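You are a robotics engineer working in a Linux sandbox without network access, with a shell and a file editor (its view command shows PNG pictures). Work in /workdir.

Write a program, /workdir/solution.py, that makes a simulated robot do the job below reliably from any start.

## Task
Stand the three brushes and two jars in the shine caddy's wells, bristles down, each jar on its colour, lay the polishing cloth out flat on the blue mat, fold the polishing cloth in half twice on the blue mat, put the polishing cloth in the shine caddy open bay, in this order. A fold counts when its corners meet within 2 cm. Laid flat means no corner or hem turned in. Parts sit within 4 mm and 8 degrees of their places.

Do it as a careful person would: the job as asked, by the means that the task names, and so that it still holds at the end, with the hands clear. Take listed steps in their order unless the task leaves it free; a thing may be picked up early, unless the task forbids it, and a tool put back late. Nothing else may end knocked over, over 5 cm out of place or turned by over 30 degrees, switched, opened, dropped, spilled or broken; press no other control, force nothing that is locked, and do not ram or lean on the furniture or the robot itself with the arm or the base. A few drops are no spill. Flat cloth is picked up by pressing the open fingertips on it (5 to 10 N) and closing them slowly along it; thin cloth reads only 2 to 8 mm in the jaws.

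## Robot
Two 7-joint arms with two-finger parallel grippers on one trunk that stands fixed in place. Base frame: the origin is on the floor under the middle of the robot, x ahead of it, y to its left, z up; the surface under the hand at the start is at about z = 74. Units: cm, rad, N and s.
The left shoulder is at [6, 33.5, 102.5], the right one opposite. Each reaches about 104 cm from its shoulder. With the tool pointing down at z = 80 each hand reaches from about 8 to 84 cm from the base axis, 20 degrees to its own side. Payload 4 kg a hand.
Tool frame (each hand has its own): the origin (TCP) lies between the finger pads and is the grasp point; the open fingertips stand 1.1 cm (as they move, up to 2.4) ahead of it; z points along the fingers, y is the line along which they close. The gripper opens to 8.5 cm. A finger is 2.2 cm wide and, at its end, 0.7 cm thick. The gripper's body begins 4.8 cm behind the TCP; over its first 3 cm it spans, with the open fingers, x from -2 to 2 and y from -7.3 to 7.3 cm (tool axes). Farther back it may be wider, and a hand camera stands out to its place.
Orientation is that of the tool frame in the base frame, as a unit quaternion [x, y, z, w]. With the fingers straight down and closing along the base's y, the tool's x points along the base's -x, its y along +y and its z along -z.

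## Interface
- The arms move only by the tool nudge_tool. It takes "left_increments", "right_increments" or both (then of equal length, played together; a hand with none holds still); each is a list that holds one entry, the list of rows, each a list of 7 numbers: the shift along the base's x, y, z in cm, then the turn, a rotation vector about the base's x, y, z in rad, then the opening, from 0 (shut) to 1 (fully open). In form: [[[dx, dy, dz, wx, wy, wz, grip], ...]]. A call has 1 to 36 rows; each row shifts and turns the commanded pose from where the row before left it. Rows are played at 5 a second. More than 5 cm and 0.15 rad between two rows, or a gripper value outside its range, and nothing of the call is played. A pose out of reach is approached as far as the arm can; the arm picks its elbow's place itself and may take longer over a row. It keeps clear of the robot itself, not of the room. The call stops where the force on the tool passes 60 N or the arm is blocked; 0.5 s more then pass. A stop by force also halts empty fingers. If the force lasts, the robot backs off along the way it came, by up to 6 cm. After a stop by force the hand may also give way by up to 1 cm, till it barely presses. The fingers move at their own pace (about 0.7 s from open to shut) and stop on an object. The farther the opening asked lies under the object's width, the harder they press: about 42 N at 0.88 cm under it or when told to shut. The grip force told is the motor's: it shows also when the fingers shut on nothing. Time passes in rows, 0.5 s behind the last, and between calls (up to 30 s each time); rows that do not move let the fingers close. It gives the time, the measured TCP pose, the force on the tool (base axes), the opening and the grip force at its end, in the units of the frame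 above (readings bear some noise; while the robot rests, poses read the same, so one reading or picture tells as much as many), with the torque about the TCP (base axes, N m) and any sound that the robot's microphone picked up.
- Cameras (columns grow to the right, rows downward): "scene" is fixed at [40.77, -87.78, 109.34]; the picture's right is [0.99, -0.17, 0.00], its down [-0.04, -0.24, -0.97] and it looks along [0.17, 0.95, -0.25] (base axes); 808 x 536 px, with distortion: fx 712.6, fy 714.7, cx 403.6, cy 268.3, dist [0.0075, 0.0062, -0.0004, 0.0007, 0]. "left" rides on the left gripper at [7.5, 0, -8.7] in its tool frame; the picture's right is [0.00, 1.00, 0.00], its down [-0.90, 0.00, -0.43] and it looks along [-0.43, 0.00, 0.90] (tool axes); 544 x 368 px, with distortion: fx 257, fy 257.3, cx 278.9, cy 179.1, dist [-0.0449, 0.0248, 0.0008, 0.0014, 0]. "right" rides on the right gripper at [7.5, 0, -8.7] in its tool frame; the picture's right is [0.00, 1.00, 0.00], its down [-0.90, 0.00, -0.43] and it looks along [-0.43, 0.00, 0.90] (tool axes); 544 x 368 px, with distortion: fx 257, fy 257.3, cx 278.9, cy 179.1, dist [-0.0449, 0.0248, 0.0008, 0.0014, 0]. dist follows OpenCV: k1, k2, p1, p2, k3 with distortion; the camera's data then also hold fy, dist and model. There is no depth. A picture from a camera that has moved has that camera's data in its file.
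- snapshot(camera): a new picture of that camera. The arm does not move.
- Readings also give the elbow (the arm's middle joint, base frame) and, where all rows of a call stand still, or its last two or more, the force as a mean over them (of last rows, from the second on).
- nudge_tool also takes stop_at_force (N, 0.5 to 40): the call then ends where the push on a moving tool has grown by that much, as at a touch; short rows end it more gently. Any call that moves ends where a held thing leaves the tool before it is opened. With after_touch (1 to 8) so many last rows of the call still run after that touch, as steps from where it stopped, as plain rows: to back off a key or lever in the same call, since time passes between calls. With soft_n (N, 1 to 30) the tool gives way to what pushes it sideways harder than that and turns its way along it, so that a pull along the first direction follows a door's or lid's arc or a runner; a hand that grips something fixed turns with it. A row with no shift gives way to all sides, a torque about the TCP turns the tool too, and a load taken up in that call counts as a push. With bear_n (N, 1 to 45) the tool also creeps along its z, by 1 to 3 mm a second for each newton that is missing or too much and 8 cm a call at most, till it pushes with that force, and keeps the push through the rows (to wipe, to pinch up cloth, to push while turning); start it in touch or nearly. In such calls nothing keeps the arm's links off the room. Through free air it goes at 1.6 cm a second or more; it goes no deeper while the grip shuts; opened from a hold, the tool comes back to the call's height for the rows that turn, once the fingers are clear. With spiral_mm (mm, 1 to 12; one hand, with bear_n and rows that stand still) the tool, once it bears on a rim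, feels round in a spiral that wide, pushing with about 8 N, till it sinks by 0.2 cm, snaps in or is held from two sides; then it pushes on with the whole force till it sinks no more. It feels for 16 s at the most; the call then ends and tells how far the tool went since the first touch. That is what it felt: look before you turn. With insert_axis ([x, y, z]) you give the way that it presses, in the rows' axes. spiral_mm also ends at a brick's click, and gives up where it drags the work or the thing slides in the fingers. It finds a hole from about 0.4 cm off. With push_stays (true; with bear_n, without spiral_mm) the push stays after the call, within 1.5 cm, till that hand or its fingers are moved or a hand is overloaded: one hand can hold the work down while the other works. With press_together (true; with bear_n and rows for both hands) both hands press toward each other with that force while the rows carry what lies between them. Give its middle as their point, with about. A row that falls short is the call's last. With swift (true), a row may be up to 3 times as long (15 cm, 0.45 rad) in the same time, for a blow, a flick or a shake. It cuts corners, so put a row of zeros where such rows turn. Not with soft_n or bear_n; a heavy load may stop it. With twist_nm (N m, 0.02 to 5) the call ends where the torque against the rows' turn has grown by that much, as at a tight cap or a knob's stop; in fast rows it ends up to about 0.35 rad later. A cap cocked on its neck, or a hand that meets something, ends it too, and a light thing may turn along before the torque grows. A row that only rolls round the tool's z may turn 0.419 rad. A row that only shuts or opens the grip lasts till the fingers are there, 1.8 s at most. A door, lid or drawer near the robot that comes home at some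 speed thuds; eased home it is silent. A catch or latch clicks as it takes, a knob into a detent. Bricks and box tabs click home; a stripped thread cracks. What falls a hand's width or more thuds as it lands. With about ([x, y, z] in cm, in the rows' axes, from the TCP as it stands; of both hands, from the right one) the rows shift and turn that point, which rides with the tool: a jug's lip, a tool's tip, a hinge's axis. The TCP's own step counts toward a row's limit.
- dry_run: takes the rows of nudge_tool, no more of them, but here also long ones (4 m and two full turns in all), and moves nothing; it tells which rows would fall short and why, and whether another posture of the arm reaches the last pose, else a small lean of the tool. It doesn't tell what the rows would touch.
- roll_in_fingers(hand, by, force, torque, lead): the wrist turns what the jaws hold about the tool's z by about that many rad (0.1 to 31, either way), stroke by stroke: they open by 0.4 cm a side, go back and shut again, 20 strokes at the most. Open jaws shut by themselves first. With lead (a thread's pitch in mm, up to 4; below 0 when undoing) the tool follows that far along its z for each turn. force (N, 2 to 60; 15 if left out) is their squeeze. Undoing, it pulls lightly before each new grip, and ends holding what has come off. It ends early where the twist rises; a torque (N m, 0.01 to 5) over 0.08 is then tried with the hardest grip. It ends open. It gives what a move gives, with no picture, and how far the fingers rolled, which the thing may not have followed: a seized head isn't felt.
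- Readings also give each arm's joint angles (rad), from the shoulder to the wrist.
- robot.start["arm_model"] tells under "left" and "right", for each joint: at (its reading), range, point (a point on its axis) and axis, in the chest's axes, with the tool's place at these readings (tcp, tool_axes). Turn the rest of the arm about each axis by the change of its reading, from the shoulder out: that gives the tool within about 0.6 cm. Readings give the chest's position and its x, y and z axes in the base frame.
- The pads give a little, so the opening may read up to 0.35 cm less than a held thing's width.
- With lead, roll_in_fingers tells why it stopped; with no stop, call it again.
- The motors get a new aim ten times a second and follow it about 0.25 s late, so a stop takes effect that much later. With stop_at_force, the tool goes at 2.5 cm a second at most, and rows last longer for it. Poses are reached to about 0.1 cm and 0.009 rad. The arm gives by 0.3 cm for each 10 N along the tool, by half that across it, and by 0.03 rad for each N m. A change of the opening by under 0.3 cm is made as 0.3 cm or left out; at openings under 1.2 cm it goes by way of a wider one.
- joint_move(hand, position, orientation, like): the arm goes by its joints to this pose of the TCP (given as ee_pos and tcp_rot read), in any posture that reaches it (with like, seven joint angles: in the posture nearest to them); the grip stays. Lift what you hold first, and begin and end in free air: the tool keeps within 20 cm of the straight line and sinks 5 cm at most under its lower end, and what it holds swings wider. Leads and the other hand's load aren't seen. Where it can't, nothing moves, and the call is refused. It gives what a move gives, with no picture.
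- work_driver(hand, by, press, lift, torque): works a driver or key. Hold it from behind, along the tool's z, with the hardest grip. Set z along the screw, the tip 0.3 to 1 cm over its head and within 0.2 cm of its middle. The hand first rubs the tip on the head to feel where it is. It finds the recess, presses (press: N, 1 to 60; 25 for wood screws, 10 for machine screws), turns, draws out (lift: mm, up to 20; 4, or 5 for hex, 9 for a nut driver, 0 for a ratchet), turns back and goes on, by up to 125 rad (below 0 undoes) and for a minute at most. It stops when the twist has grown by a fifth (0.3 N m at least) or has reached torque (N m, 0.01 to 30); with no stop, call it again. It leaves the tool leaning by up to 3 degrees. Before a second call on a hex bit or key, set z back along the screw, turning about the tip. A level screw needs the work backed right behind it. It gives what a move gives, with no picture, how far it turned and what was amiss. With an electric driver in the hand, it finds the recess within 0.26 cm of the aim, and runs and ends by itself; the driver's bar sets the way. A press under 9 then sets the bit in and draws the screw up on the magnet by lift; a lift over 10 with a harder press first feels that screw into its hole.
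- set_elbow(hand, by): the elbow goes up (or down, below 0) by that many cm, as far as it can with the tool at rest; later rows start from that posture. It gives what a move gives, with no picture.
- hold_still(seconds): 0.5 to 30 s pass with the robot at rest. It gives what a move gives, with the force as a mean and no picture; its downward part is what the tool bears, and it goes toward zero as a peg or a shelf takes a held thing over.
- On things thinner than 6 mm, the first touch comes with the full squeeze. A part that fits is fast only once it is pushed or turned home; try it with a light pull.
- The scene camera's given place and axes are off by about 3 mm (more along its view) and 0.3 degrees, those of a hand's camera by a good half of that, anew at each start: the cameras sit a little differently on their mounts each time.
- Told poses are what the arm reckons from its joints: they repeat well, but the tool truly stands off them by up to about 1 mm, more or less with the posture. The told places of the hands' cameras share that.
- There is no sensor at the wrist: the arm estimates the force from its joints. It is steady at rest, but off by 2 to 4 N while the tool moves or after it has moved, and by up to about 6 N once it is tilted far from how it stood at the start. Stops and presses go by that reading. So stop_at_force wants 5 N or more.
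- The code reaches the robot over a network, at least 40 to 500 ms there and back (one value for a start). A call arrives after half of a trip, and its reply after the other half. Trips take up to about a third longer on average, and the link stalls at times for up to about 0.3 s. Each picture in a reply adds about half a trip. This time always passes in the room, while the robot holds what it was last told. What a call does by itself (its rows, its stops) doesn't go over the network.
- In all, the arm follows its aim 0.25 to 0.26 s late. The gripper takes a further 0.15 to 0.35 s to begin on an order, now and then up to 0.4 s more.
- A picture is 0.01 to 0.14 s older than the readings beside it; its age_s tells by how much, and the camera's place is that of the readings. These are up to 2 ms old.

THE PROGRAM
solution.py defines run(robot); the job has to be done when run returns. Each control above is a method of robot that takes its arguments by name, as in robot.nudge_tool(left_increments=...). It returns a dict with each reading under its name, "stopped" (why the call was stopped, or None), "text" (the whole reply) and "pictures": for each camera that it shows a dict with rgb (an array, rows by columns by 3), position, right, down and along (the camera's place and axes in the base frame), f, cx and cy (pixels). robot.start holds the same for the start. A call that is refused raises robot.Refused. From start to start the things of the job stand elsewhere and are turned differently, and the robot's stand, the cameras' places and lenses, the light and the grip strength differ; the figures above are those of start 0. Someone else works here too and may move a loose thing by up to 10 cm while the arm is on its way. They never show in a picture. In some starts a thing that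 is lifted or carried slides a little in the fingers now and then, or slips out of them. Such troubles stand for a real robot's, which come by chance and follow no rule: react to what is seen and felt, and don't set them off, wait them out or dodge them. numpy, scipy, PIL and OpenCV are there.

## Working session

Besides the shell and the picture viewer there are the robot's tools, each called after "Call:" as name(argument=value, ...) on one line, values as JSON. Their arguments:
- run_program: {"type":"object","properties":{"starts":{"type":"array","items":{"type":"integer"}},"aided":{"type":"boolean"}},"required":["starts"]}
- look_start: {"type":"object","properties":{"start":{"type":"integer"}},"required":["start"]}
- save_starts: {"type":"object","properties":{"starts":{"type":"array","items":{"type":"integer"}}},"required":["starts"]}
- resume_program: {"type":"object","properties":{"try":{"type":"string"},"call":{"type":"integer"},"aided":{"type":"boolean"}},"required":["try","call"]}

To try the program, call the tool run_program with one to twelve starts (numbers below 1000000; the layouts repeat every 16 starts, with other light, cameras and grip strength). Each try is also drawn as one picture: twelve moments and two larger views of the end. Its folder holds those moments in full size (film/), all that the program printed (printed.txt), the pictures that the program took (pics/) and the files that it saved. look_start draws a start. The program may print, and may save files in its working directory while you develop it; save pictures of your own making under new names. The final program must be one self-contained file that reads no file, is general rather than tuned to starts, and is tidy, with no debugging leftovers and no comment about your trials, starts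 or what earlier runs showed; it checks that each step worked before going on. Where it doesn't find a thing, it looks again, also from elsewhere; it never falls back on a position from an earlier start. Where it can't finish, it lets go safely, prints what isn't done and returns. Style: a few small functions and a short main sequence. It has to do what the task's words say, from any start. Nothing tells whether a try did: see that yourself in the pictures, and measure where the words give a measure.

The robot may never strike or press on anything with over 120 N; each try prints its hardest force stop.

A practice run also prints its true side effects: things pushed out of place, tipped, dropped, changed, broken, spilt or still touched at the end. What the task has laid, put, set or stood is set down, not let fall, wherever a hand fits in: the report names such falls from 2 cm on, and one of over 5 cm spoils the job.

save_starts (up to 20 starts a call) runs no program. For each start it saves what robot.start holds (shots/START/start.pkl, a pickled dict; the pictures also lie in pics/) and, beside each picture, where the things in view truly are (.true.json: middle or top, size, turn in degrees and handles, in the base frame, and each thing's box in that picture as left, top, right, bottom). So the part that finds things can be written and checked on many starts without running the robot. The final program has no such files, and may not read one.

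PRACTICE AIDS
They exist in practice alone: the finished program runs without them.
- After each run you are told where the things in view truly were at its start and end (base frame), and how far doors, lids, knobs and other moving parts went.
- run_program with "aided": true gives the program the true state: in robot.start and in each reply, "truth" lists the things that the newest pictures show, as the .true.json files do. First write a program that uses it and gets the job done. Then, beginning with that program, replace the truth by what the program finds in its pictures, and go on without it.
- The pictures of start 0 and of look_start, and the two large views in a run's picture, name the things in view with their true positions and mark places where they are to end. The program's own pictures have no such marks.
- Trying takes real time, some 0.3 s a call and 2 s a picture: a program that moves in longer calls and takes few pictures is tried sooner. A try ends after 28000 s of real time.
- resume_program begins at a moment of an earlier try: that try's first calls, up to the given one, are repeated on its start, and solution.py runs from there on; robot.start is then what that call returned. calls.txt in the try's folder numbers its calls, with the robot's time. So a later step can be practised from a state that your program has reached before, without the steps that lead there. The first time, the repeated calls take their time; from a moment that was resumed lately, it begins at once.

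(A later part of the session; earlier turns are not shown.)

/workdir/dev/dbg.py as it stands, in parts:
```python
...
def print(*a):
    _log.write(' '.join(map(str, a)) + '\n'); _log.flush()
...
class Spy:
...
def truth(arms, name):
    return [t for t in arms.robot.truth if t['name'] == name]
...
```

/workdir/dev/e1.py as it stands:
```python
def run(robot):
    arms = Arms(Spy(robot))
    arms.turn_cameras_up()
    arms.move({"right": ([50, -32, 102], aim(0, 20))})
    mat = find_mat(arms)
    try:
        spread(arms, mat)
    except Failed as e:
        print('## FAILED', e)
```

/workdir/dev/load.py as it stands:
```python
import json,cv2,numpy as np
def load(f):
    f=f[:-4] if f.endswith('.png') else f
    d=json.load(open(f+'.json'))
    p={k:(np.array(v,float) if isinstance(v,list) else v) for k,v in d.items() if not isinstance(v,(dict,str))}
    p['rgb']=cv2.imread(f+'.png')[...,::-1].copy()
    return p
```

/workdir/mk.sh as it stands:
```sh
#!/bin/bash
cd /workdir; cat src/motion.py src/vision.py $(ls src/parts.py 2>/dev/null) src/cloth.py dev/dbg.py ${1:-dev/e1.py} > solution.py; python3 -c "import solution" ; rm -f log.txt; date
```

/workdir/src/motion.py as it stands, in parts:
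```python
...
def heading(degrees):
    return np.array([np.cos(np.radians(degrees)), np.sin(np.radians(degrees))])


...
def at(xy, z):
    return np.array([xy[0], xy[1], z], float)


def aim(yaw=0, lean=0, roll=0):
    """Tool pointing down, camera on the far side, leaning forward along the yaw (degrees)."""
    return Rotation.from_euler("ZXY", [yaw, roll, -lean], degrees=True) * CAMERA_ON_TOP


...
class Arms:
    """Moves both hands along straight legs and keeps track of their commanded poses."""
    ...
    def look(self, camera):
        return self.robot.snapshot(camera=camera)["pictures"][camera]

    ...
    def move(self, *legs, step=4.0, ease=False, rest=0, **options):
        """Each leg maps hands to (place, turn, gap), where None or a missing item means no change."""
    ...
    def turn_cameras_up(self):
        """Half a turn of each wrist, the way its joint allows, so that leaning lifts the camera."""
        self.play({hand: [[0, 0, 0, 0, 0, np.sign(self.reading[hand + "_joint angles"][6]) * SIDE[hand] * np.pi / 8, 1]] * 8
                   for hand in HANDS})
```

```bash
cd /workdir && for f in e2 e6 e12 e14 e15; do echo "=== $f"; cat dev/$f.py; done; cat crop.py show.py dev/plans.py
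```

```text
=== e2
def take_near(arms, mat, lean, yaw, inset, gap):
    cloth = look_at_cloth(arms, mat)
    for hand in HANDS:
        tip, inward = cloth.corner(-1, SIDE[hand]), -unit([-1, SIDE[hand]])
        turn = aim(-yaw * SIDE[hand], lean)
        arms.move({hand: (None, None, gap)}, {hand: (tcp_over(tip + inset * inward, turn, gap) + 7 * UP - 3 * turn.apply(UP), turn)})
        tip = Cloth(arms.look(hand), mat).tip_along(-inward, tip)
        print('## pinch', pinch(arms, hand, tip + inset * inward, turn, gap))
    mark(arms, 'took')
def run(robot):
    arms = resume(robot)
    mat = Mat([70.8, 13], 31)
    lean, yaw = 50, 40
    take_near(arms, mat, lean, yaw, 1.3, 3.2)
    span = 22.8
    carry(arms, abreast(mat.above(0, 0, 25), span, 25, yaw), abreast(mat.above(8, 0, 37), span, 35, yaw), step=3)
    mark(arms, 'up')
    carry(arms, abreast(mat.above(19, 0, 36.5), span, 52, 30), ease=True, rest=4, step=2)
    mark(arms, 'far')
    carry(arms, abreast(mat.above(17.5, 0, 33), span, 48, 30), abreast(mat.above(2, 0, 17.2), span, 30, yaw), abreast(mat.above(-12, 0, 3.5), span, lean, yaw),
          abreast(mat.above(-15.6, 0, 1.2), span, lean, yaw), step=1.5)
    mark(arms, 'laid')
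    arms.move({hand: (None, None, 5) for hand in HANDS}, rest=1)
    mark(arms, 'opened')
    arms.move({hand: (arms.place[hand] - 5 * arms.turn[hand].apply(UP),) for hand in HANDS}, {hand: (arms.place[hand] + [-4, 0, 14],) for hand in HANDS})
    lies_flat(look_at_cloth(arms, mat))
    mark(arms, 'end')
=== e6
def take_corners(arms, mat, grips, inset, gap):
    cloth = look_at_cloth(arms, mat)
    spots = {}
    if list(grips)[0] == 'right': arms.move({'left': park('left', mat)})
    for hand, (ahead, aside, turn) in grips.items():
        tip, inward = cloth.corner(ahead, aside), -unit([ahead, aside])
        arms.move({hand: (None, None, gap)}, {hand: (tcp_over(tip + inset * inward, turn, gap) + 2 * UP - 8 * turn.apply(UP), turn)})
        tip = Cloth(arms.look(hand), mat).tip_along(-inward, tip)
        spots[hand] = tip + inset * inward
        print('## pinch', tip, pinch(arms, hand, tip + inset * inward, turn, gap), arms.width(hand))
    mark(arms, 'took')
    return spots
def release(arms, mat):
    arms.move({hand: (None, None, 5) for hand in HANDS}, rest=1)
    arms.move({hand: (arms.place[hand] - 5 * arms.turn[hand].apply(UP),) for hand in HANDS}, {hand: (arms.place[hand] - 12 * arms.turn[hand].apply(UP) + 4 * UP,) for hand in HANDS})
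    c = look_at_cloth(arms, mat)
    print('## box', cv2.minAreaRect(c.outline.astype(np.float32)))
    mark(arms, 'end'); meet(arms)
def fold2(arms, mat):
    spots = take_corners(arms, mat, {'left': (1, -1, aim(-45, 30)), 'right': (-1, -1, aim(45, 35))}, 1.8, 4.0)
    def A(y, h, l):
        turns = {'left': aim(-45, 30), 'right': aim(45, l)}
        return {k: (at([spots[k][0], y], MAT + h) - 2.4 * turns[k].apply(UP), turns[k]) for k in HANDS}
    yh = 6
    carry(arms, A(7, 15, 20), A(8, 27, 10), step=3)
    carry(arms, A(yh - 3, 27, 10), ease=True, rest=6, step=2)
    mark(arms, 'hang'); meet(arms)
    carry(arms, A(yh - 2.5, 24.5, 10), A(yh + 9, 13, 20), A(yh + 20, 6, 30), step=1.5)
    mark(arms, 'dragged'); meet(arms)
    carry(arms, A(yh + 16, 10, 30), A(yh + 10, 9, 25), A(yh + 4, 4, 30), A(yh + 1.6, 1.4, 35), step=1.5)
    mark(arms, 'laid'); meet(arms)
    release(arms, mat)
def run(robot):
    arms = resume(robot)
    mat = Mat([70.8, 13], 31)
    fold2(arms, mat)
=== e12
def look_box(arms, mat):
    c = look_at_cloth(arms, mat)
    print('## box', cv2.minAreaRect(c.outline.astype(np.float32)))
    mark(arms, 'end'); meet(arms)
    return c
def tips_at(points, turns):
    return {h: (points[h] - 2.4 * turns[h].apply(UP), turns[h]) for h in HANDS}
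def edge_pinch(arms, hand, edge, inward, turn, gap, k, press=0.2):
    place = tcp_over(edge + (gap / 2 - 0.4) * inward, turn, gap)
    arms.move({hand: (place + 4 * UP, turn, gap)}, {hand: (place + 1.0 * UP,)})
    arms.move({hand: (place - 0.8 * UP,)}, step=0.3, stop_at_force=5)
    print("##   touch", round(arms.tcp(hand)[2] - place[2], 2))
    p = arms.place[hand] - press * UP
    legs = [{hand: (p,)}] + [{hand: (p + at(inward, 0) * k * (gap - g) / 2, None, g)} for g in np.arange(gap - 0.5, 1.3, -0.5)]
    arms.move(*legs, {hand: (p + at(inward, 0) * k * gap / 2, None, 0)}, rest=1)
    print('##  closed', arms.width(hand), arms.force(hand), arms.reading['time_s'])
    arms.move({hand: (arms.place[hand] + 0.6 * UP,)})
    return holds_cloth(arms, hand)

def fold1(arms, mat):
    arms.raise_elbows()
    cloth = look_at_cloth(arms, mat)
    gap = 3.2
    spots = {}
    for h in HANDS:
        a, b = cloth.corner(1, SIDE[h]), cloth.corner(-1, SIDE[h])
        spots[h] = (a + b) / 2 - [0.4, 1.5 * SIDE[h]]
    T = lambda tilt: {h: aim(-90 * SIDE[h], 25, tilt * SIDE[h]) for h in HANDS}
    arms.move({h: (tcp_over(spots[h], T(0)[h], gap) + 8 * UP, T(0)[h], gap) for h in HANDS})
    arms.raise_elbows()
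    for h in HANDS:
        print('## pinch', spots[h], pinch(arms, h, spots[h], T(0)[h], gap, 0.25), arms.width(h))
    mark(arms, 'took')
    span = np.linalg.norm(fingertips(arms, 'left') - fingertips(arms, 'right'))
    A = lambda x, z, tilt: tips_at({h: at([x, 12 + SIDE[h] * span / 2], MAT + z) for h in HANDS}, T(tilt))
    carry(arms, A(66, 18, 0), step=2)
    carry(arms, A(52.5, 18, -10), ease=True, rest=5, step=1.5)
    mark(arms, 'hang'); meet(arms)
    carry(arms, A(53.5, 15.3, -10), A(61.5, 8, -15), A(68, 3.2, -5), A(70.3, 1.8, -2), step=1.5)
    mark(arms, 'laid'); meet(arms)
    arms.move({hand: (None, None, 2.5) for hand in HANDS}, rest=1)
    arms.move({hand: (arms.place[hand] + [0, 0, 4],) for hand in HANDS}, {hand: (arms.place[hand] + [-4, 8 * SIDE[hand], 16], aim(-60 * SIDE[hand], 25)) for hand in HANDS})
    return look_box(arms, mat)
def fold2(arms, mat, cloth):
    gap = 3.2
    mids = {e: (cloth.corner(e, 1) + cloth.corner(e, -1)) / 2 for e in (1, -1)}
    T = lambda tilt: {'right': aim(0, 25, tilt), 'left': aim(0, 47, tilt)}
    arms.move({'left': (tcp_over(mids[-1], T(0)['left'], gap) + [-3, 0, 7], T(0)['left'], gap)})
    arms.raise_elbows(['left'])
    near = Cloth(arms.look('left'), mat)
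    o = near.rims[np.abs(np.abs(near.rims[:, 1] - mids[-1][1]) - 1.5) < 0.5]
    o = o[np.abs(o[:, 0] - mids[-1][0]) < 2]
    print('## mids', mids, 'hem', np.percentile(o[:, 0], [0, 50, 100]))
    spot = np.array([np.median(o[:, 0]) + 0.4, mids[-1][1]])
    print('## near', pinch(arms, 'left', spot, T(0)['left'], gap, 0.25), arms.width('left'))
    mark(arms, 'took near')
    spot = mids[1] - [1.6, 0]
    arms.move({'right': (tcp_over(spot, T(0)['right'], gap) + [0, -12, 10], T(0)['right'], gap)}, {'right': (tcp_over(spot, T(0)['right'], gap) + [0, 0, 5],)})
    print('## far', pinch(arms, 'right', spot, T(0)['right'], gap, 0.25), arms.width('right'))
    mark(arms, 'took')
    held = {h: fingertips(arms, h) for h in HANDS}
    A = lambda y, z, tilt: tips_at({h: at([held[h][0], y], z + held[h][2] - 0.6) for h in HANDS}, T(tilt))
    carry(arms, A(12, 14, 15), step=2)
    carry(arms, A(15, 14, 18), ease=True, rest=5, step=1.5)
    mark(arms, 'hang'); meet(arms)
    carry(arms, A(14, 11.5, 20), A(7.5, 5.5, 22), A(2.5, 2.3, 22), A(0, 1.3, 22), step=1.5)
    mark(arms, 'laid'); meet(arms)
    arms.move({hand: (None, None, 2) for hand in HANDS}, rest=1)
    arms.move({hand: (arms.place[hand] + [0, -1, 3],) for hand in HANDS}, {hand: (arms.place[hand] + [0, 0, 14],) for hand in HANDS})
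    return look_box(arms, mat)
def run(robot):
    arms = resume(robot)
    mat = Mat([70.8, 13], 31)
    fold2(arms, mat, fold1(arms, mat))
=== e14
def corners(arms):
    arms.look('scene')
    return np.array(truth(arms, 'polishing cloth')[0]['own_corners'])
def trial(arms, hand, spot, lean, gap, press, slow):
    turn = aim(0, lean)
    place = tcp_over(spot, turn, gap)
    a = corners(arms)
    arms.move({hand: (place + 4 * UP, turn, gap)}, {hand: (place + UP,)})
    f0 = arms.force(hand)[2]
    arms.move({hand: (place - 0.8 * UP,)}, step=0.3, stop_at_force=5)
    t = arms.tcp(hand)[2] - place[2]
    p = arms.place[hand]
    arms.move({hand: (p - press * UP,)}, rest=2)
    f1, t1 = arms.force(hand)[2], arms.tcp(hand)[2] - place[2]
    t0 = arms.reading['time_s']
    arms.move(*[{hand: (None, None, g)} for g in np.repeat(np.arange(gap - 0.33, 1.25, -0.33), slow)], {hand: (None, None, 0)}, rest=1)
    w, f2, dt = arms.width(hand), arms.force(hand)[2], arms.reading['time_s'] - t0
    arms.move({hand: (p + 1.5 * UP,)}, step=0.8)
    b = corners(arms)
    d = lambda c, i, j: np.linalg.norm(c[i] - c[j])
    print(f'## {spot} lean {lean} gap {gap} press {press} slow {slow}: touch {t:.2f} {t1:.2f} f {f0} {f1} {f2} dt {dt:.1f} w {w} {arms.width(hand)} top {d(b,0,3)-d(a,0,3):.1f} lower {d(b,1,2)-d(a,1,2):.1f}')
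    arms.move({hand: (p + 0.3 * UP,)})
    arms.move({hand: (None, None, 1.5)}, {hand: (p - 0.1 * UP,)}, {hand: (None, None, gap + 1)}, rest=1)
    arms.move({hand: (p + 4 * UP,)})
def run(robot):
    arms = resume(robot)
    arms.move({'left': ([54, 12, 86], aim(0, 40), 3.2)})
    for x, y, lean, gap, press, slow in ((56.9, 18, 47, 3.2, 1.2, 0), (56.4, 6, 47, 3.2, 1.2, 0), (57.3, 12.4, 47, 3.2, 1.2, 0), (68.5, 12, 25, 3.2, 1.2, 0)):
        trial(arms, 'left', np.array([x, y]), lean, gap, press, slow)
=== e15
def look_box(arms, mat):
    c = look_at_cloth(arms, mat)
    print('## box', cv2.minAreaRect(c.outline.astype(np.float32)))
    mark(arms, 'end'); meet(arms)
    return c
def tips_at(points, turns):
    return {h: (points[h] - 2.4 * turns[h].apply(UP), turns[h]) for h in HANDS}
def edge_pinch(arms, hand, edge, inward, turn, gap, k, press=0.2):
    place = tcp_over(edge + (gap / 2 - 0.4) * inward, turn, gap)
    arms.move({hand: (place + 4 * UP, turn, gap)}, {hand: (place + 1.0 * UP,)})
    arms.move({hand: (place - 0.8 * UP,)}, step=0.3, stop_at_force=5)
    print("##   touch", round(arms.tcp(hand)[2] - place[2], 2))
    p = arms.place[hand] - press * UP
    legs = [{hand: (p,)}] + [{hand: (p + at(inward, 0) * k * (gap - g) / 2, None, g)} for g in np.arange(gap - 0.5, 1.3, -0.5)]
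    arms.move(*legs, {hand: (p + at(inward, 0) * k * gap / 2, None, 0)}, rest=1)
    print('##  closed', arms.width(hand), arms.force(hand), arms.reading['time_s'])
    arms.move({hand: (arms.place[hand] + 0.6 * UP,)})
    return holds_cloth(arms, hand)

def fold1(arms, mat):
    arms.raise_elbows()
    cloth = look_at_cloth(arms, mat)
    gap = 3.2
    spots = {}
    for h in HANDS:
        a, b = cloth.corner(1, SIDE[h]), cloth.corner(-1, SIDE[h])
        spots[h] = (a + b) / 2 - [0.4, 1.5 * SIDE[h]]
    T = lambda tilt: {h: aim(-90 * SIDE[h], 25, tilt * SIDE[h]) for h in HANDS}
    arms.move({h: (tcp_over(spots[h], T(0)[h], gap) + 8 * UP, T(0)[h], gap) for h in HANDS})
    arms.raise_elbows()
    for h in HANDS:
        print('## pinch', spots[h], pinch(arms, h, spots[h], T(0)[h], gap, 0.25), arms.width(h))
    mark(arms, 'took')
    span = np.linalg.norm(fingertips(arms, 'left') - fingertips(arms, 'right'))
    A = lambda x, z, tilt: tips_at({h: at([x, 12 + SIDE[h] * span / 2], MAT + z) for h in HANDS}, T(tilt))
    carry(arms, A(66, 18, 0), step=2)
    carry(arms, A(52.5, 18, -10), ease=True, rest=5, step=1.5)
    mark(arms, 'hang'); meet(arms)
    carry(arms, A(53.5, 15.3, -10), A(61.5, 8, -15), A(68, 3.2, -5), A(70.3, 1.8, -2), step=1.5)
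    mark(arms, 'laid'); meet(arms)
    arms.move({hand: (None, None, 2.5) for hand in HANDS}, rest=1)
    arms.move({hand: (arms.place[hand] + [0, 0, 4],) for hand in HANDS}, {hand: (arms.place[hand] + [-4, 8 * SIDE[hand], 16], aim(-60 * SIDE[hand], 25)) for hand in HANDS})
    return look_box(arms, mat)
def fold2(arms, mat, cloth):
    gap = 3.2
    mids = {e: (cloth.corner(e, 1) + cloth.corner(e, -1)) / 2 for e in (1, -1)}
    T = lambda tilt: {'right': aim(0, 25, tilt), 'left': aim(0, 47, tilt)}
    arms.move({'left': (tcp_over(mids[-1], T(0)['left'], gap) + [-3, 0, 7], T(0)['left'], gap)})
    arms.raise_elbows(['left'])
    near = Cloth(arms.look('left'), mat)
    o = near.rims[np.abs(np.abs(near.rims[:, 1] - mids[-1][1]) - 1.5) < 0.5]
    o = o[np.abs(o[:, 0] - mids[-1][0]) < 2]
    print('## mids', mids, 'hem', np.percentile(o[:, 0], [0, 50, 100]))
    spot = np.array([np.median(o[:, 0]) + 1.3, mids[-1][1]])
    print('## near', pinch(arms, 'left', spot, T(0)['left'], gap, 0.75), arms.width('left'))
    mark(arms, 'took near')
    spot = mids[1] - [2.0, 0]
    arms.move({'right': (tcp_over(spot, T(0)['right'], gap) + [0, -12, 10], T(0)['right'], gap)}, {'right': (tcp_over(spot, T(0)['right'], gap) + [0, 0, 5],)})
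    print('## far', pinch(arms, 'right', spot, T(0)['right'], gap, 0.8), arms.width('right'))
    mark(arms, 'took')
    held = {h: fingertips(arms, h) for h in HANDS}
    A = lambda y, z, tilt: tips_at({h: at([held[h][0], y], z + held[h][2] - 0.6) for h in HANDS}, T(tilt))
    carry(arms, A(12, 14, 15), step=2)
    carry(arms, A(15, 14, 18), ease=True, rest=5, step=1.5)
    mark(arms, 'hang'); meet(arms)
    carry(arms, A(14, 11.5, 20), A(7.5, 5.5, 22), A(2.5, 2.3, 22), A(0, 1.3, 22), step=1.5)
    mark(arms, 'laid'); meet(arms)
    arms.move({hand: (None, None, 2) for hand in HANDS}, rest=1)
    arms.move({hand: (arms.place[hand] + [0, -1, 3],) for hand in HANDS}, {hand: (arms.place[hand] + [0, 0, 10],) for hand in HANDS})
    arms.move({'right': (arms.place['right'] + [0, -20, 6],), 'left': (arms.place['left'] + [-3, 14, 6],)})
    return look_box(arms, mat)
def run(robot):
    arms = resume(robot)
    mat = Mat([70.8, 13], 31)
    transfer(arms, mat, fold2(arms, mat, look_box(arms, mat)))

def transfer(arms, mat, cloth):
    gap = 3.2
    T = lambda tilt: {'right': aim(0, 25, tilt), 'left': aim(0, 47, tilt)}
    spots = {'left': cloth.corner(-1, -1) + [1.3, 1.2], 'right': cloth.corner(1, -1) + [-2.2, 1.2]}
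    for h in HANDS:
        arms.move({h: (tcp_over(spots[h], T(0)[h], gap) + [0, 12 * SIDE[h], 12], T(0)[h], gap)}, {h: (tcp_over(spots[h], T(0)[h], gap) + [0, 0, 5],)})
        print('## pinch', h, spots[h], pinch(arms, h, spots[h], T(0)[h], gap, 0.8), arms.width(h))
    mark(arms, 'took')
    held = {h: fingertips(arms, h) for h in HANDS}
    A = lambda y, z, tilt: tips_at({h: at([held[h][0], y], z + held[h][2] - 0.6) for h in HANDS}, T(tilt))
    carry(arms, A(5, 8, 0), A(6, 14, 0), step=2)
    carry(arms, A(0, 14, -5), ease=True, rest=5, step=1.5)
    mark(arms, 'hang'); meet(arms)
    carry(arms, A(1, 11.5, -5), A(7.5, 5.5, -10), A(12.5, 2.3, -10), A(15, 1.3, -10), step=1.5)
    arms.move({hand: (None, None, 2) for hand in HANDS}, rest=1)
    arms.move({hand: (arms.place[hand] + [0, 1, 3],) for hand in HANDS}, {hand: (arms.place[hand] + [0, 0, 10],) for hand in HANDS})
    arms.move({'right': (arms.place['right'] + [0, -20, 6],), 'left': (arms.place['left'] + [-3, 14, 6],)})
    look_box(arms, mat)
import sys,glob,os,cv2,numpy as np
sys.path[:0]=['.','dev']
exec(open('src/motion.py').read()+open('src/vision.py').read())
from load import *; from mont import *
R=sorted(glob.glob('runs/*'))[-1] if len(sys.argv)<2 or sys.argv[1]=='-' else glob.glob('runs/'+sys.argv[1]+'*')[0]
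fs=[x for x in sorted(glob.glob(R+'/pics/*.png'),key=lambda x:int(os.path.basename(x).split('_')[0])) if '000_' not in x]
if len(sys.argv)>2: fs=eval('fs['+sys.argv[2]+']')
ims=[]
for f in fs:
    p=load(f); m=green(p['rgb']).astype(np.uint8); m=cv2.morphologyEx(m,cv2.MORPH_OPEN,np.ones((5,5),np.uint8))
    n,lab,st,c=cv2.connectedComponentsWithStats(m)
    if n<2: continue
    x,y,w,h,_=st[1+np.argmax(st[1:,4])]; s=int(max(w,h)*1.25)+30
    ims.append(cv2.resize(cv2.getRectSubPix(p['rgb'],(s,s),(x+w/2,y+h/2))[...,::-1],(360,360),interpolation=cv2.INTER_CUBIC))
mont(ims,min(4,len(ims)),'v/a.png',1.0,[os.path.basename(x)[:-4] for x in fs])
import sys,glob,os
from mont import *
R=sys.argv[1] if len(sys.argv)>1 and sys.argv[1]!='-' else sorted(glob.glob('runs/*'))[-1]
if not os.path.isdir(R): R=glob.glob(f'runs/{int(R):03d}_*')[0]
lo=int(sys.argv[2]) if len(sys.argv)>2 else 1
hi=int(sys.argv[3]) if len(sys.argv)>3 else 99999
f=[x for x in sorted(glob.glob(R+'/pics/*.png'),key=lambda x:int(os.path.basename(x).split('_')[0])) if lo<=int(os.path.basename(x).split('_')[0])<=hi]
ims=[cv2.resize(cv2.imread(x),(544,368),interpolation=cv2.INTER_AREA) for x in f]
cols=3 if len(f)<=9 else 4
mont(ims,cols,sys.argv[4] if len(sys.argv)>4 else 'v/a.png',1.0 if len(f)<=6 else 0.8 if len(f)<=12 else 0.7,[os.path.basename(x)[:-4] for x in f])
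print(R,len(f))
import sys,glob,os; sys.path[:0]=['.','dev']
exec(open('src/motion.py').read()+open('src/vision.py').read())
from load import *; from mont import *
def top(f,cell=0.08,half=20):
    p=load(f)
    pl=Plan(p,MAT+0.15,(46,-30),(96,45),0.2)
    o=pl.outlines(green(pl.rgb),30)
    c=(o[0].min(0)+o[0].max(0))/2 if o else np.array([70,8])
    pl=Plan(p,MAT+0.15,c-half,c+half,cell)
    return np.ascontiguousarray(pl.rgb[::-1,::-1,::-1].transpose(1,0,2))
def surveys(run):
    out=[]
    for f in sorted(glob.glob(run+'/pics/*.png'),key=lambda x:int(os.path.basename(x).split('_')[0])):
        if 'scene' in f or '000_' in f: continue
        p=load(f)
        if p['along'][2]<-0.95 and p['position'][2]>115: out.append(f)
    return out
if __name__=='__main__':
    fs=[]
    for a in sys.argv[1:]:
        r,_,sl=a.partition(':')
        s=surveys('runs/'+r)
        fs+=[s[int(i)] for i in sl.split(',')] if sl else s
    mont([top(f) for f in fs],4 if len(fs)<=12 else 6,'v/a.png',0.85 if len(fs)<=12 else 0.6,[f[5:-4].replace('/pics','') for f in fs])
```

```bash
cd /workdir && ls shots shots/2 shots/2/pics runs/004_start2/pics | head -80; python3 - <<'E'
import json
t=json.load(open('shots/2/pics/000_scene.true.json'))
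for x in (t if isinstance(t,list) else t.get('things',t)):
    print(json.dumps(x)[:420])
E
cat dev/load.py mont.py
```

```text
runs/004_start2/pics:
000_left.json
000_left.png
000_right.json
000_right.png
000_scene.json
000_scene.png
004_right.json
004_right.png
005_left.json
005_left.png
006_scene.json
006_scene.png
008_right.json
008_right.png
009_left.json
009_left.png
010_scene.json
010_scene.png
013_left.json
013_left.png
016_left.json
016_left.png
019_left.json
019_left.png
021_scene.json
021_scene.png
022_left.json
022_left.png
024_right.json
024_right.png

shots:
0
1
10
11
12
13
14
15
2
3
4
5
6
7
8
9

shots/2:
pics
start.pkl

shots/2/pics:
000_left.json
000_left.png
000_left.true.json
000_right.json
000_right.png
000_right.true.json
000_scene.json
000_scene.png
000_scene.true.json
{"name": "black cream jar", "centre": [65.2, -23.6, 76.9], "size": [4.8, 4.8, 4.2], "yaw": 0.0, "tilt": 0, "foot_top_z": [74.8, 79.0], "box": [374, 376, 417, 431]}
{"name": "brown cream jar", "centre": [57.4, -23.6, 76.9], "size": [4.8, 4.8, 4.2], "yaw": 0.0, "tilt": 0, "foot_top_z": [74.8, 79.0], "box": [310, 366, 353, 415]}
{"name": "dauber brush", "centre": [71.8, -23.3, 78.7], "size": [3.0, 3.0, 7.8], "yaw": -90.0, "tilt": 0, "foot_top_z": [74.8, 82.5], "box": [441, 367, 468, 436]}
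{"name": "dauber brush", "centre": [71.8, -31.3, 78.7], "size": [3.0, 3.0, 7.8], "yaw": -90.0, "tilt": 0, "foot_top_z": [74.8, 82.5], "box": [420, 408, 450, 483]}
{"name": "shine brush", "centre": [61.2, -31.3, 76.8], "size": [10.0, 3.6, 4.0], "yaw": 0.0, "tilt": 0, "foot_top_z": [74.8, 78.8], "box": [287, 408, 386, 472]}
{"name": "polishing cloth", "centre": [73.6, -4.6, 76.1], "corners": [[68.8, -9.4, 76.8], [81.9, -12.0, 75.0], [82.2, 3.2, 74.3], [68.4, 2.4, 74.8]], "top_z": 80.7, "own_corners": [[69.5, 3.0, 74.6], [65.0, -3.8, 74.2], [78.8, -6.6, 74.2], [82.2, 3.2, 74.3]], "lies_open": 0.26, "box": [439, 291, 573, 388]}
{"name": "blue mat", "top": [70.8, 3.0, 74.1], "size": [36.0, 37.0], "yaw": -90.0}
{"name": "shine caddy open bay", "top": [64.3, -27.3, 74.8], "size": [21.3, 16.8], "yaw": 0.0}
{"name": "thumb nut", "centre": [55.8, -41.2, 74.7], "size": [3.0, 3.0, 1.4], "yaw": -90.0, "tilt": 0, "foot_top_z": [74.0, 75.4], "box": [229, 491, 262, 521]}
{"name": "spacer", "centre": [55.8, -46.8, 75.7], "size": [2.2, 2.2, 3.4], "yaw": -90.0, "tilt": 0, "foot_top_z": [74.0, 77.4], "box": [199, 518, 227, 539]}
{"name": "thumb nut", "centre": [62.0, -41.2, 74.7], "size": [3.0, 3.0, 1.4], "yaw": -90.0, "tilt": 0, "foot_top_z": [74.0, 75.4], "box": [289, 504, 322, 536]}
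{"name": "spacer", "centre": [62.0, -46.8, 75.7], "size": [2.2, 2.2, 3.4], "yaw": -90.0, "tilt": 0, "foot_top_z": [74.0, 77.4], "box": [265, 533, 289, 539]}
{"name": "navy cream jar", "centre": [57.3, 26.3, 76.1], "size": [4.8, 4.8, 4.2], "yaw": -90.0, "tilt": 0, "foot_top_z": [74.0, 78.2], "box": [426, 229, 453, 260]}
{"name": "thumb nut", "centre": [68.2, -41.2, 74.7], "size": [3.0, 3.0, 1.4], "yaw": -90.0, "tilt": 0, "foot_top_z": [74.0, 75.4], "box": [351, 518, 385, 539]}
{"name": "shine caddy", "centre": [71.0, -27.3, 75.4], "size": [36.0, 18.2, 2.8], "yaw": 0.0, "tilt": 0, "foot_top_z": [74.0, 76.8], "box": [243, 364, 618, 539]}
{"name": "suede brush", "centre": [68.3, 26.3, 76.0], "size": [10.0, 3.6, 4.0], "yaw": -2.0, "tilt": 0, "foot_top_z": [74.0, 78.0], "box": [472, 235, 532, 268]}
import json,cv2,numpy as np
def load(f):
    f=f[:-4] if f.endswith('.png') else f
    d=json.load(open(f+'.json'))
    p={k:(np.array(v,float) if isinstance(v,list) else v) for k,v in d.items() if not isinstance(v,(dict,str))}
    p['rgb']=cv2.imread(f+'.png')[...,::-1].copy()
    return p
import sys,cv2,numpy as np
def mont(files,cols,out,scale=1.0,labels=None):
    ims=[cv2.imread(f) if isinstance(f,str) else f for f in files]
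    ims=[cv2.resize(i,None,fx=scale,fy=scale,interpolation=cv2.INTER_AREA if scale<1 else cv2.INTER_CUBIC) for i in ims]
    h=max(i.shape[0] for i in ims);w=max(i.shape[1] for i in ims)
    rows=(len(ims)+cols-1)//cols
    M=np.zeros((rows*h,cols*w,3),np.uint8)
    for k,i in enumerate(ims):
        r,c=divmod(k,cols);M[r*h:r*h+i.shape[0],c*w:c*w+i.shape[1]]=i
        if labels: cv2.putText(M,str(labels[k]),(c*w+4,r*h+16),0,0.55,(0,255,255),2)
    cv2.imwrite(out,M)
```

View /workdir/runs/004_start2/pics/004_right.png

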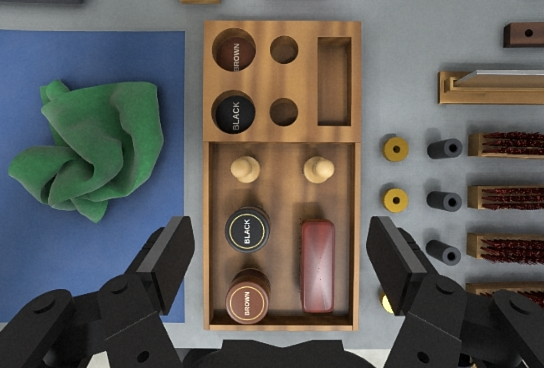

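View /workdir/runs/004_start2/pics/008_right.png

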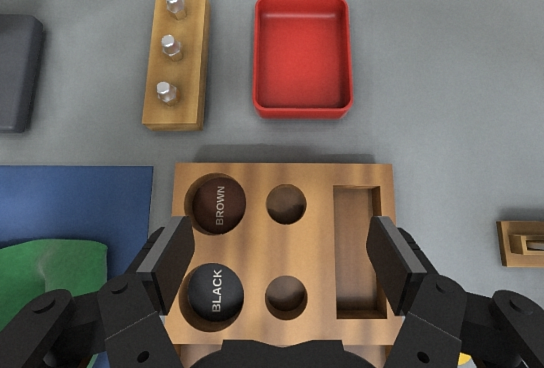

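```bash
cd /workdir && python3 - <<'E'
import json,glob,numpy as np
for s in range(16):
    T={}
    for f in glob.glob(f'shots/{s}/pics/*.true.json'):
        t=json.load(open(f)); t=t if isinstance(t,list) else t['things']
        for x in t: T[(x['name'],tuple(x.get('centre',x.get('top'))))]=x
    c=[x for x in T.values() if x['name']=='shine caddy'][0]; a=np.radians(c['yaw']); R=np.array([[np.cos(a),np.sin(a)],[-np.sin(a),np.cos(a)]])
    print(s,c['centre'][:2],c['yaw'],[(x['name'][:5],*(R@(np.array(x['centre'][:2])-c['centre'][:2])).round(1).tolist(),x['tilt'],round(x['yaw']-c['yaw'])) for x in sorted(T.values(),key=lambda x:x['name']) if x['name'] in('black cream jar','brown cream jar','dauber brush','shine brush')])
E
cat > dev/p0.py <<'E'
import json
def run(robot):
    arms = Arms(Spy(robot))
    arms.turn_cameras_up()
    out = []
    def snap():
        arms.look('right'); out.append(arms.robot.truth)
    arms.move({'left': ([50, 38, 102], aim(-30, 30)), 'right': ([66, -22, 102], aim(0, 25))})
    snap()
    c = truth(arms, 'shine caddy')[0]; m, yaw = np.array(c['centre'][:2]), c['yaw']
    for dx, z in ((-3, 95), (5, 86), (-13, 86)):
        arms.move({'right': (at(m + dx * heading(yaw), z), aim(yaw, 25))})
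        snap()
    json.dump(out, open('truth.json', 'w'))
E
./mk.sh dev/p0.py
```

```text
0 [67.9, -18.5] -7.0 [('black', -5.8, 3.7, 1, 0), ('brown', -13.6, 3.8, 1, 0), ('daube', 0.8, 3.9, 1, -91), ('daube', 0.8, -4.0, 1, -91), ('shine', -9.8, -3.9, 1, 0)]
1 [67.9, -20.5] 4.0 [('black', -5.9, 3.6, 1, 0), ('brown', -13.6, 3.7, 1, 0), ('daube', 0.8, 4.0, 1, -90), ('daube', 0.8, -4.1, 1, -90), ('shine', -9.8, -4.0, 1, 0)]
2 [71.0, -27.3] 0.0 [('black', -5.8, 3.7, 0, 0), ('brown', -13.6, 3.7, 0, 0), ('daube', 0.8, 4.0, 0, -90), ('daube', 0.8, -4.0, 0, -90), ('shine', -9.8, -4.0, 0, 0)]
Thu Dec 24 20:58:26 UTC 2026Traceback (most recent call last):
  File "<stdin>", line 7, in <module>
IndexError: list index out of range
```

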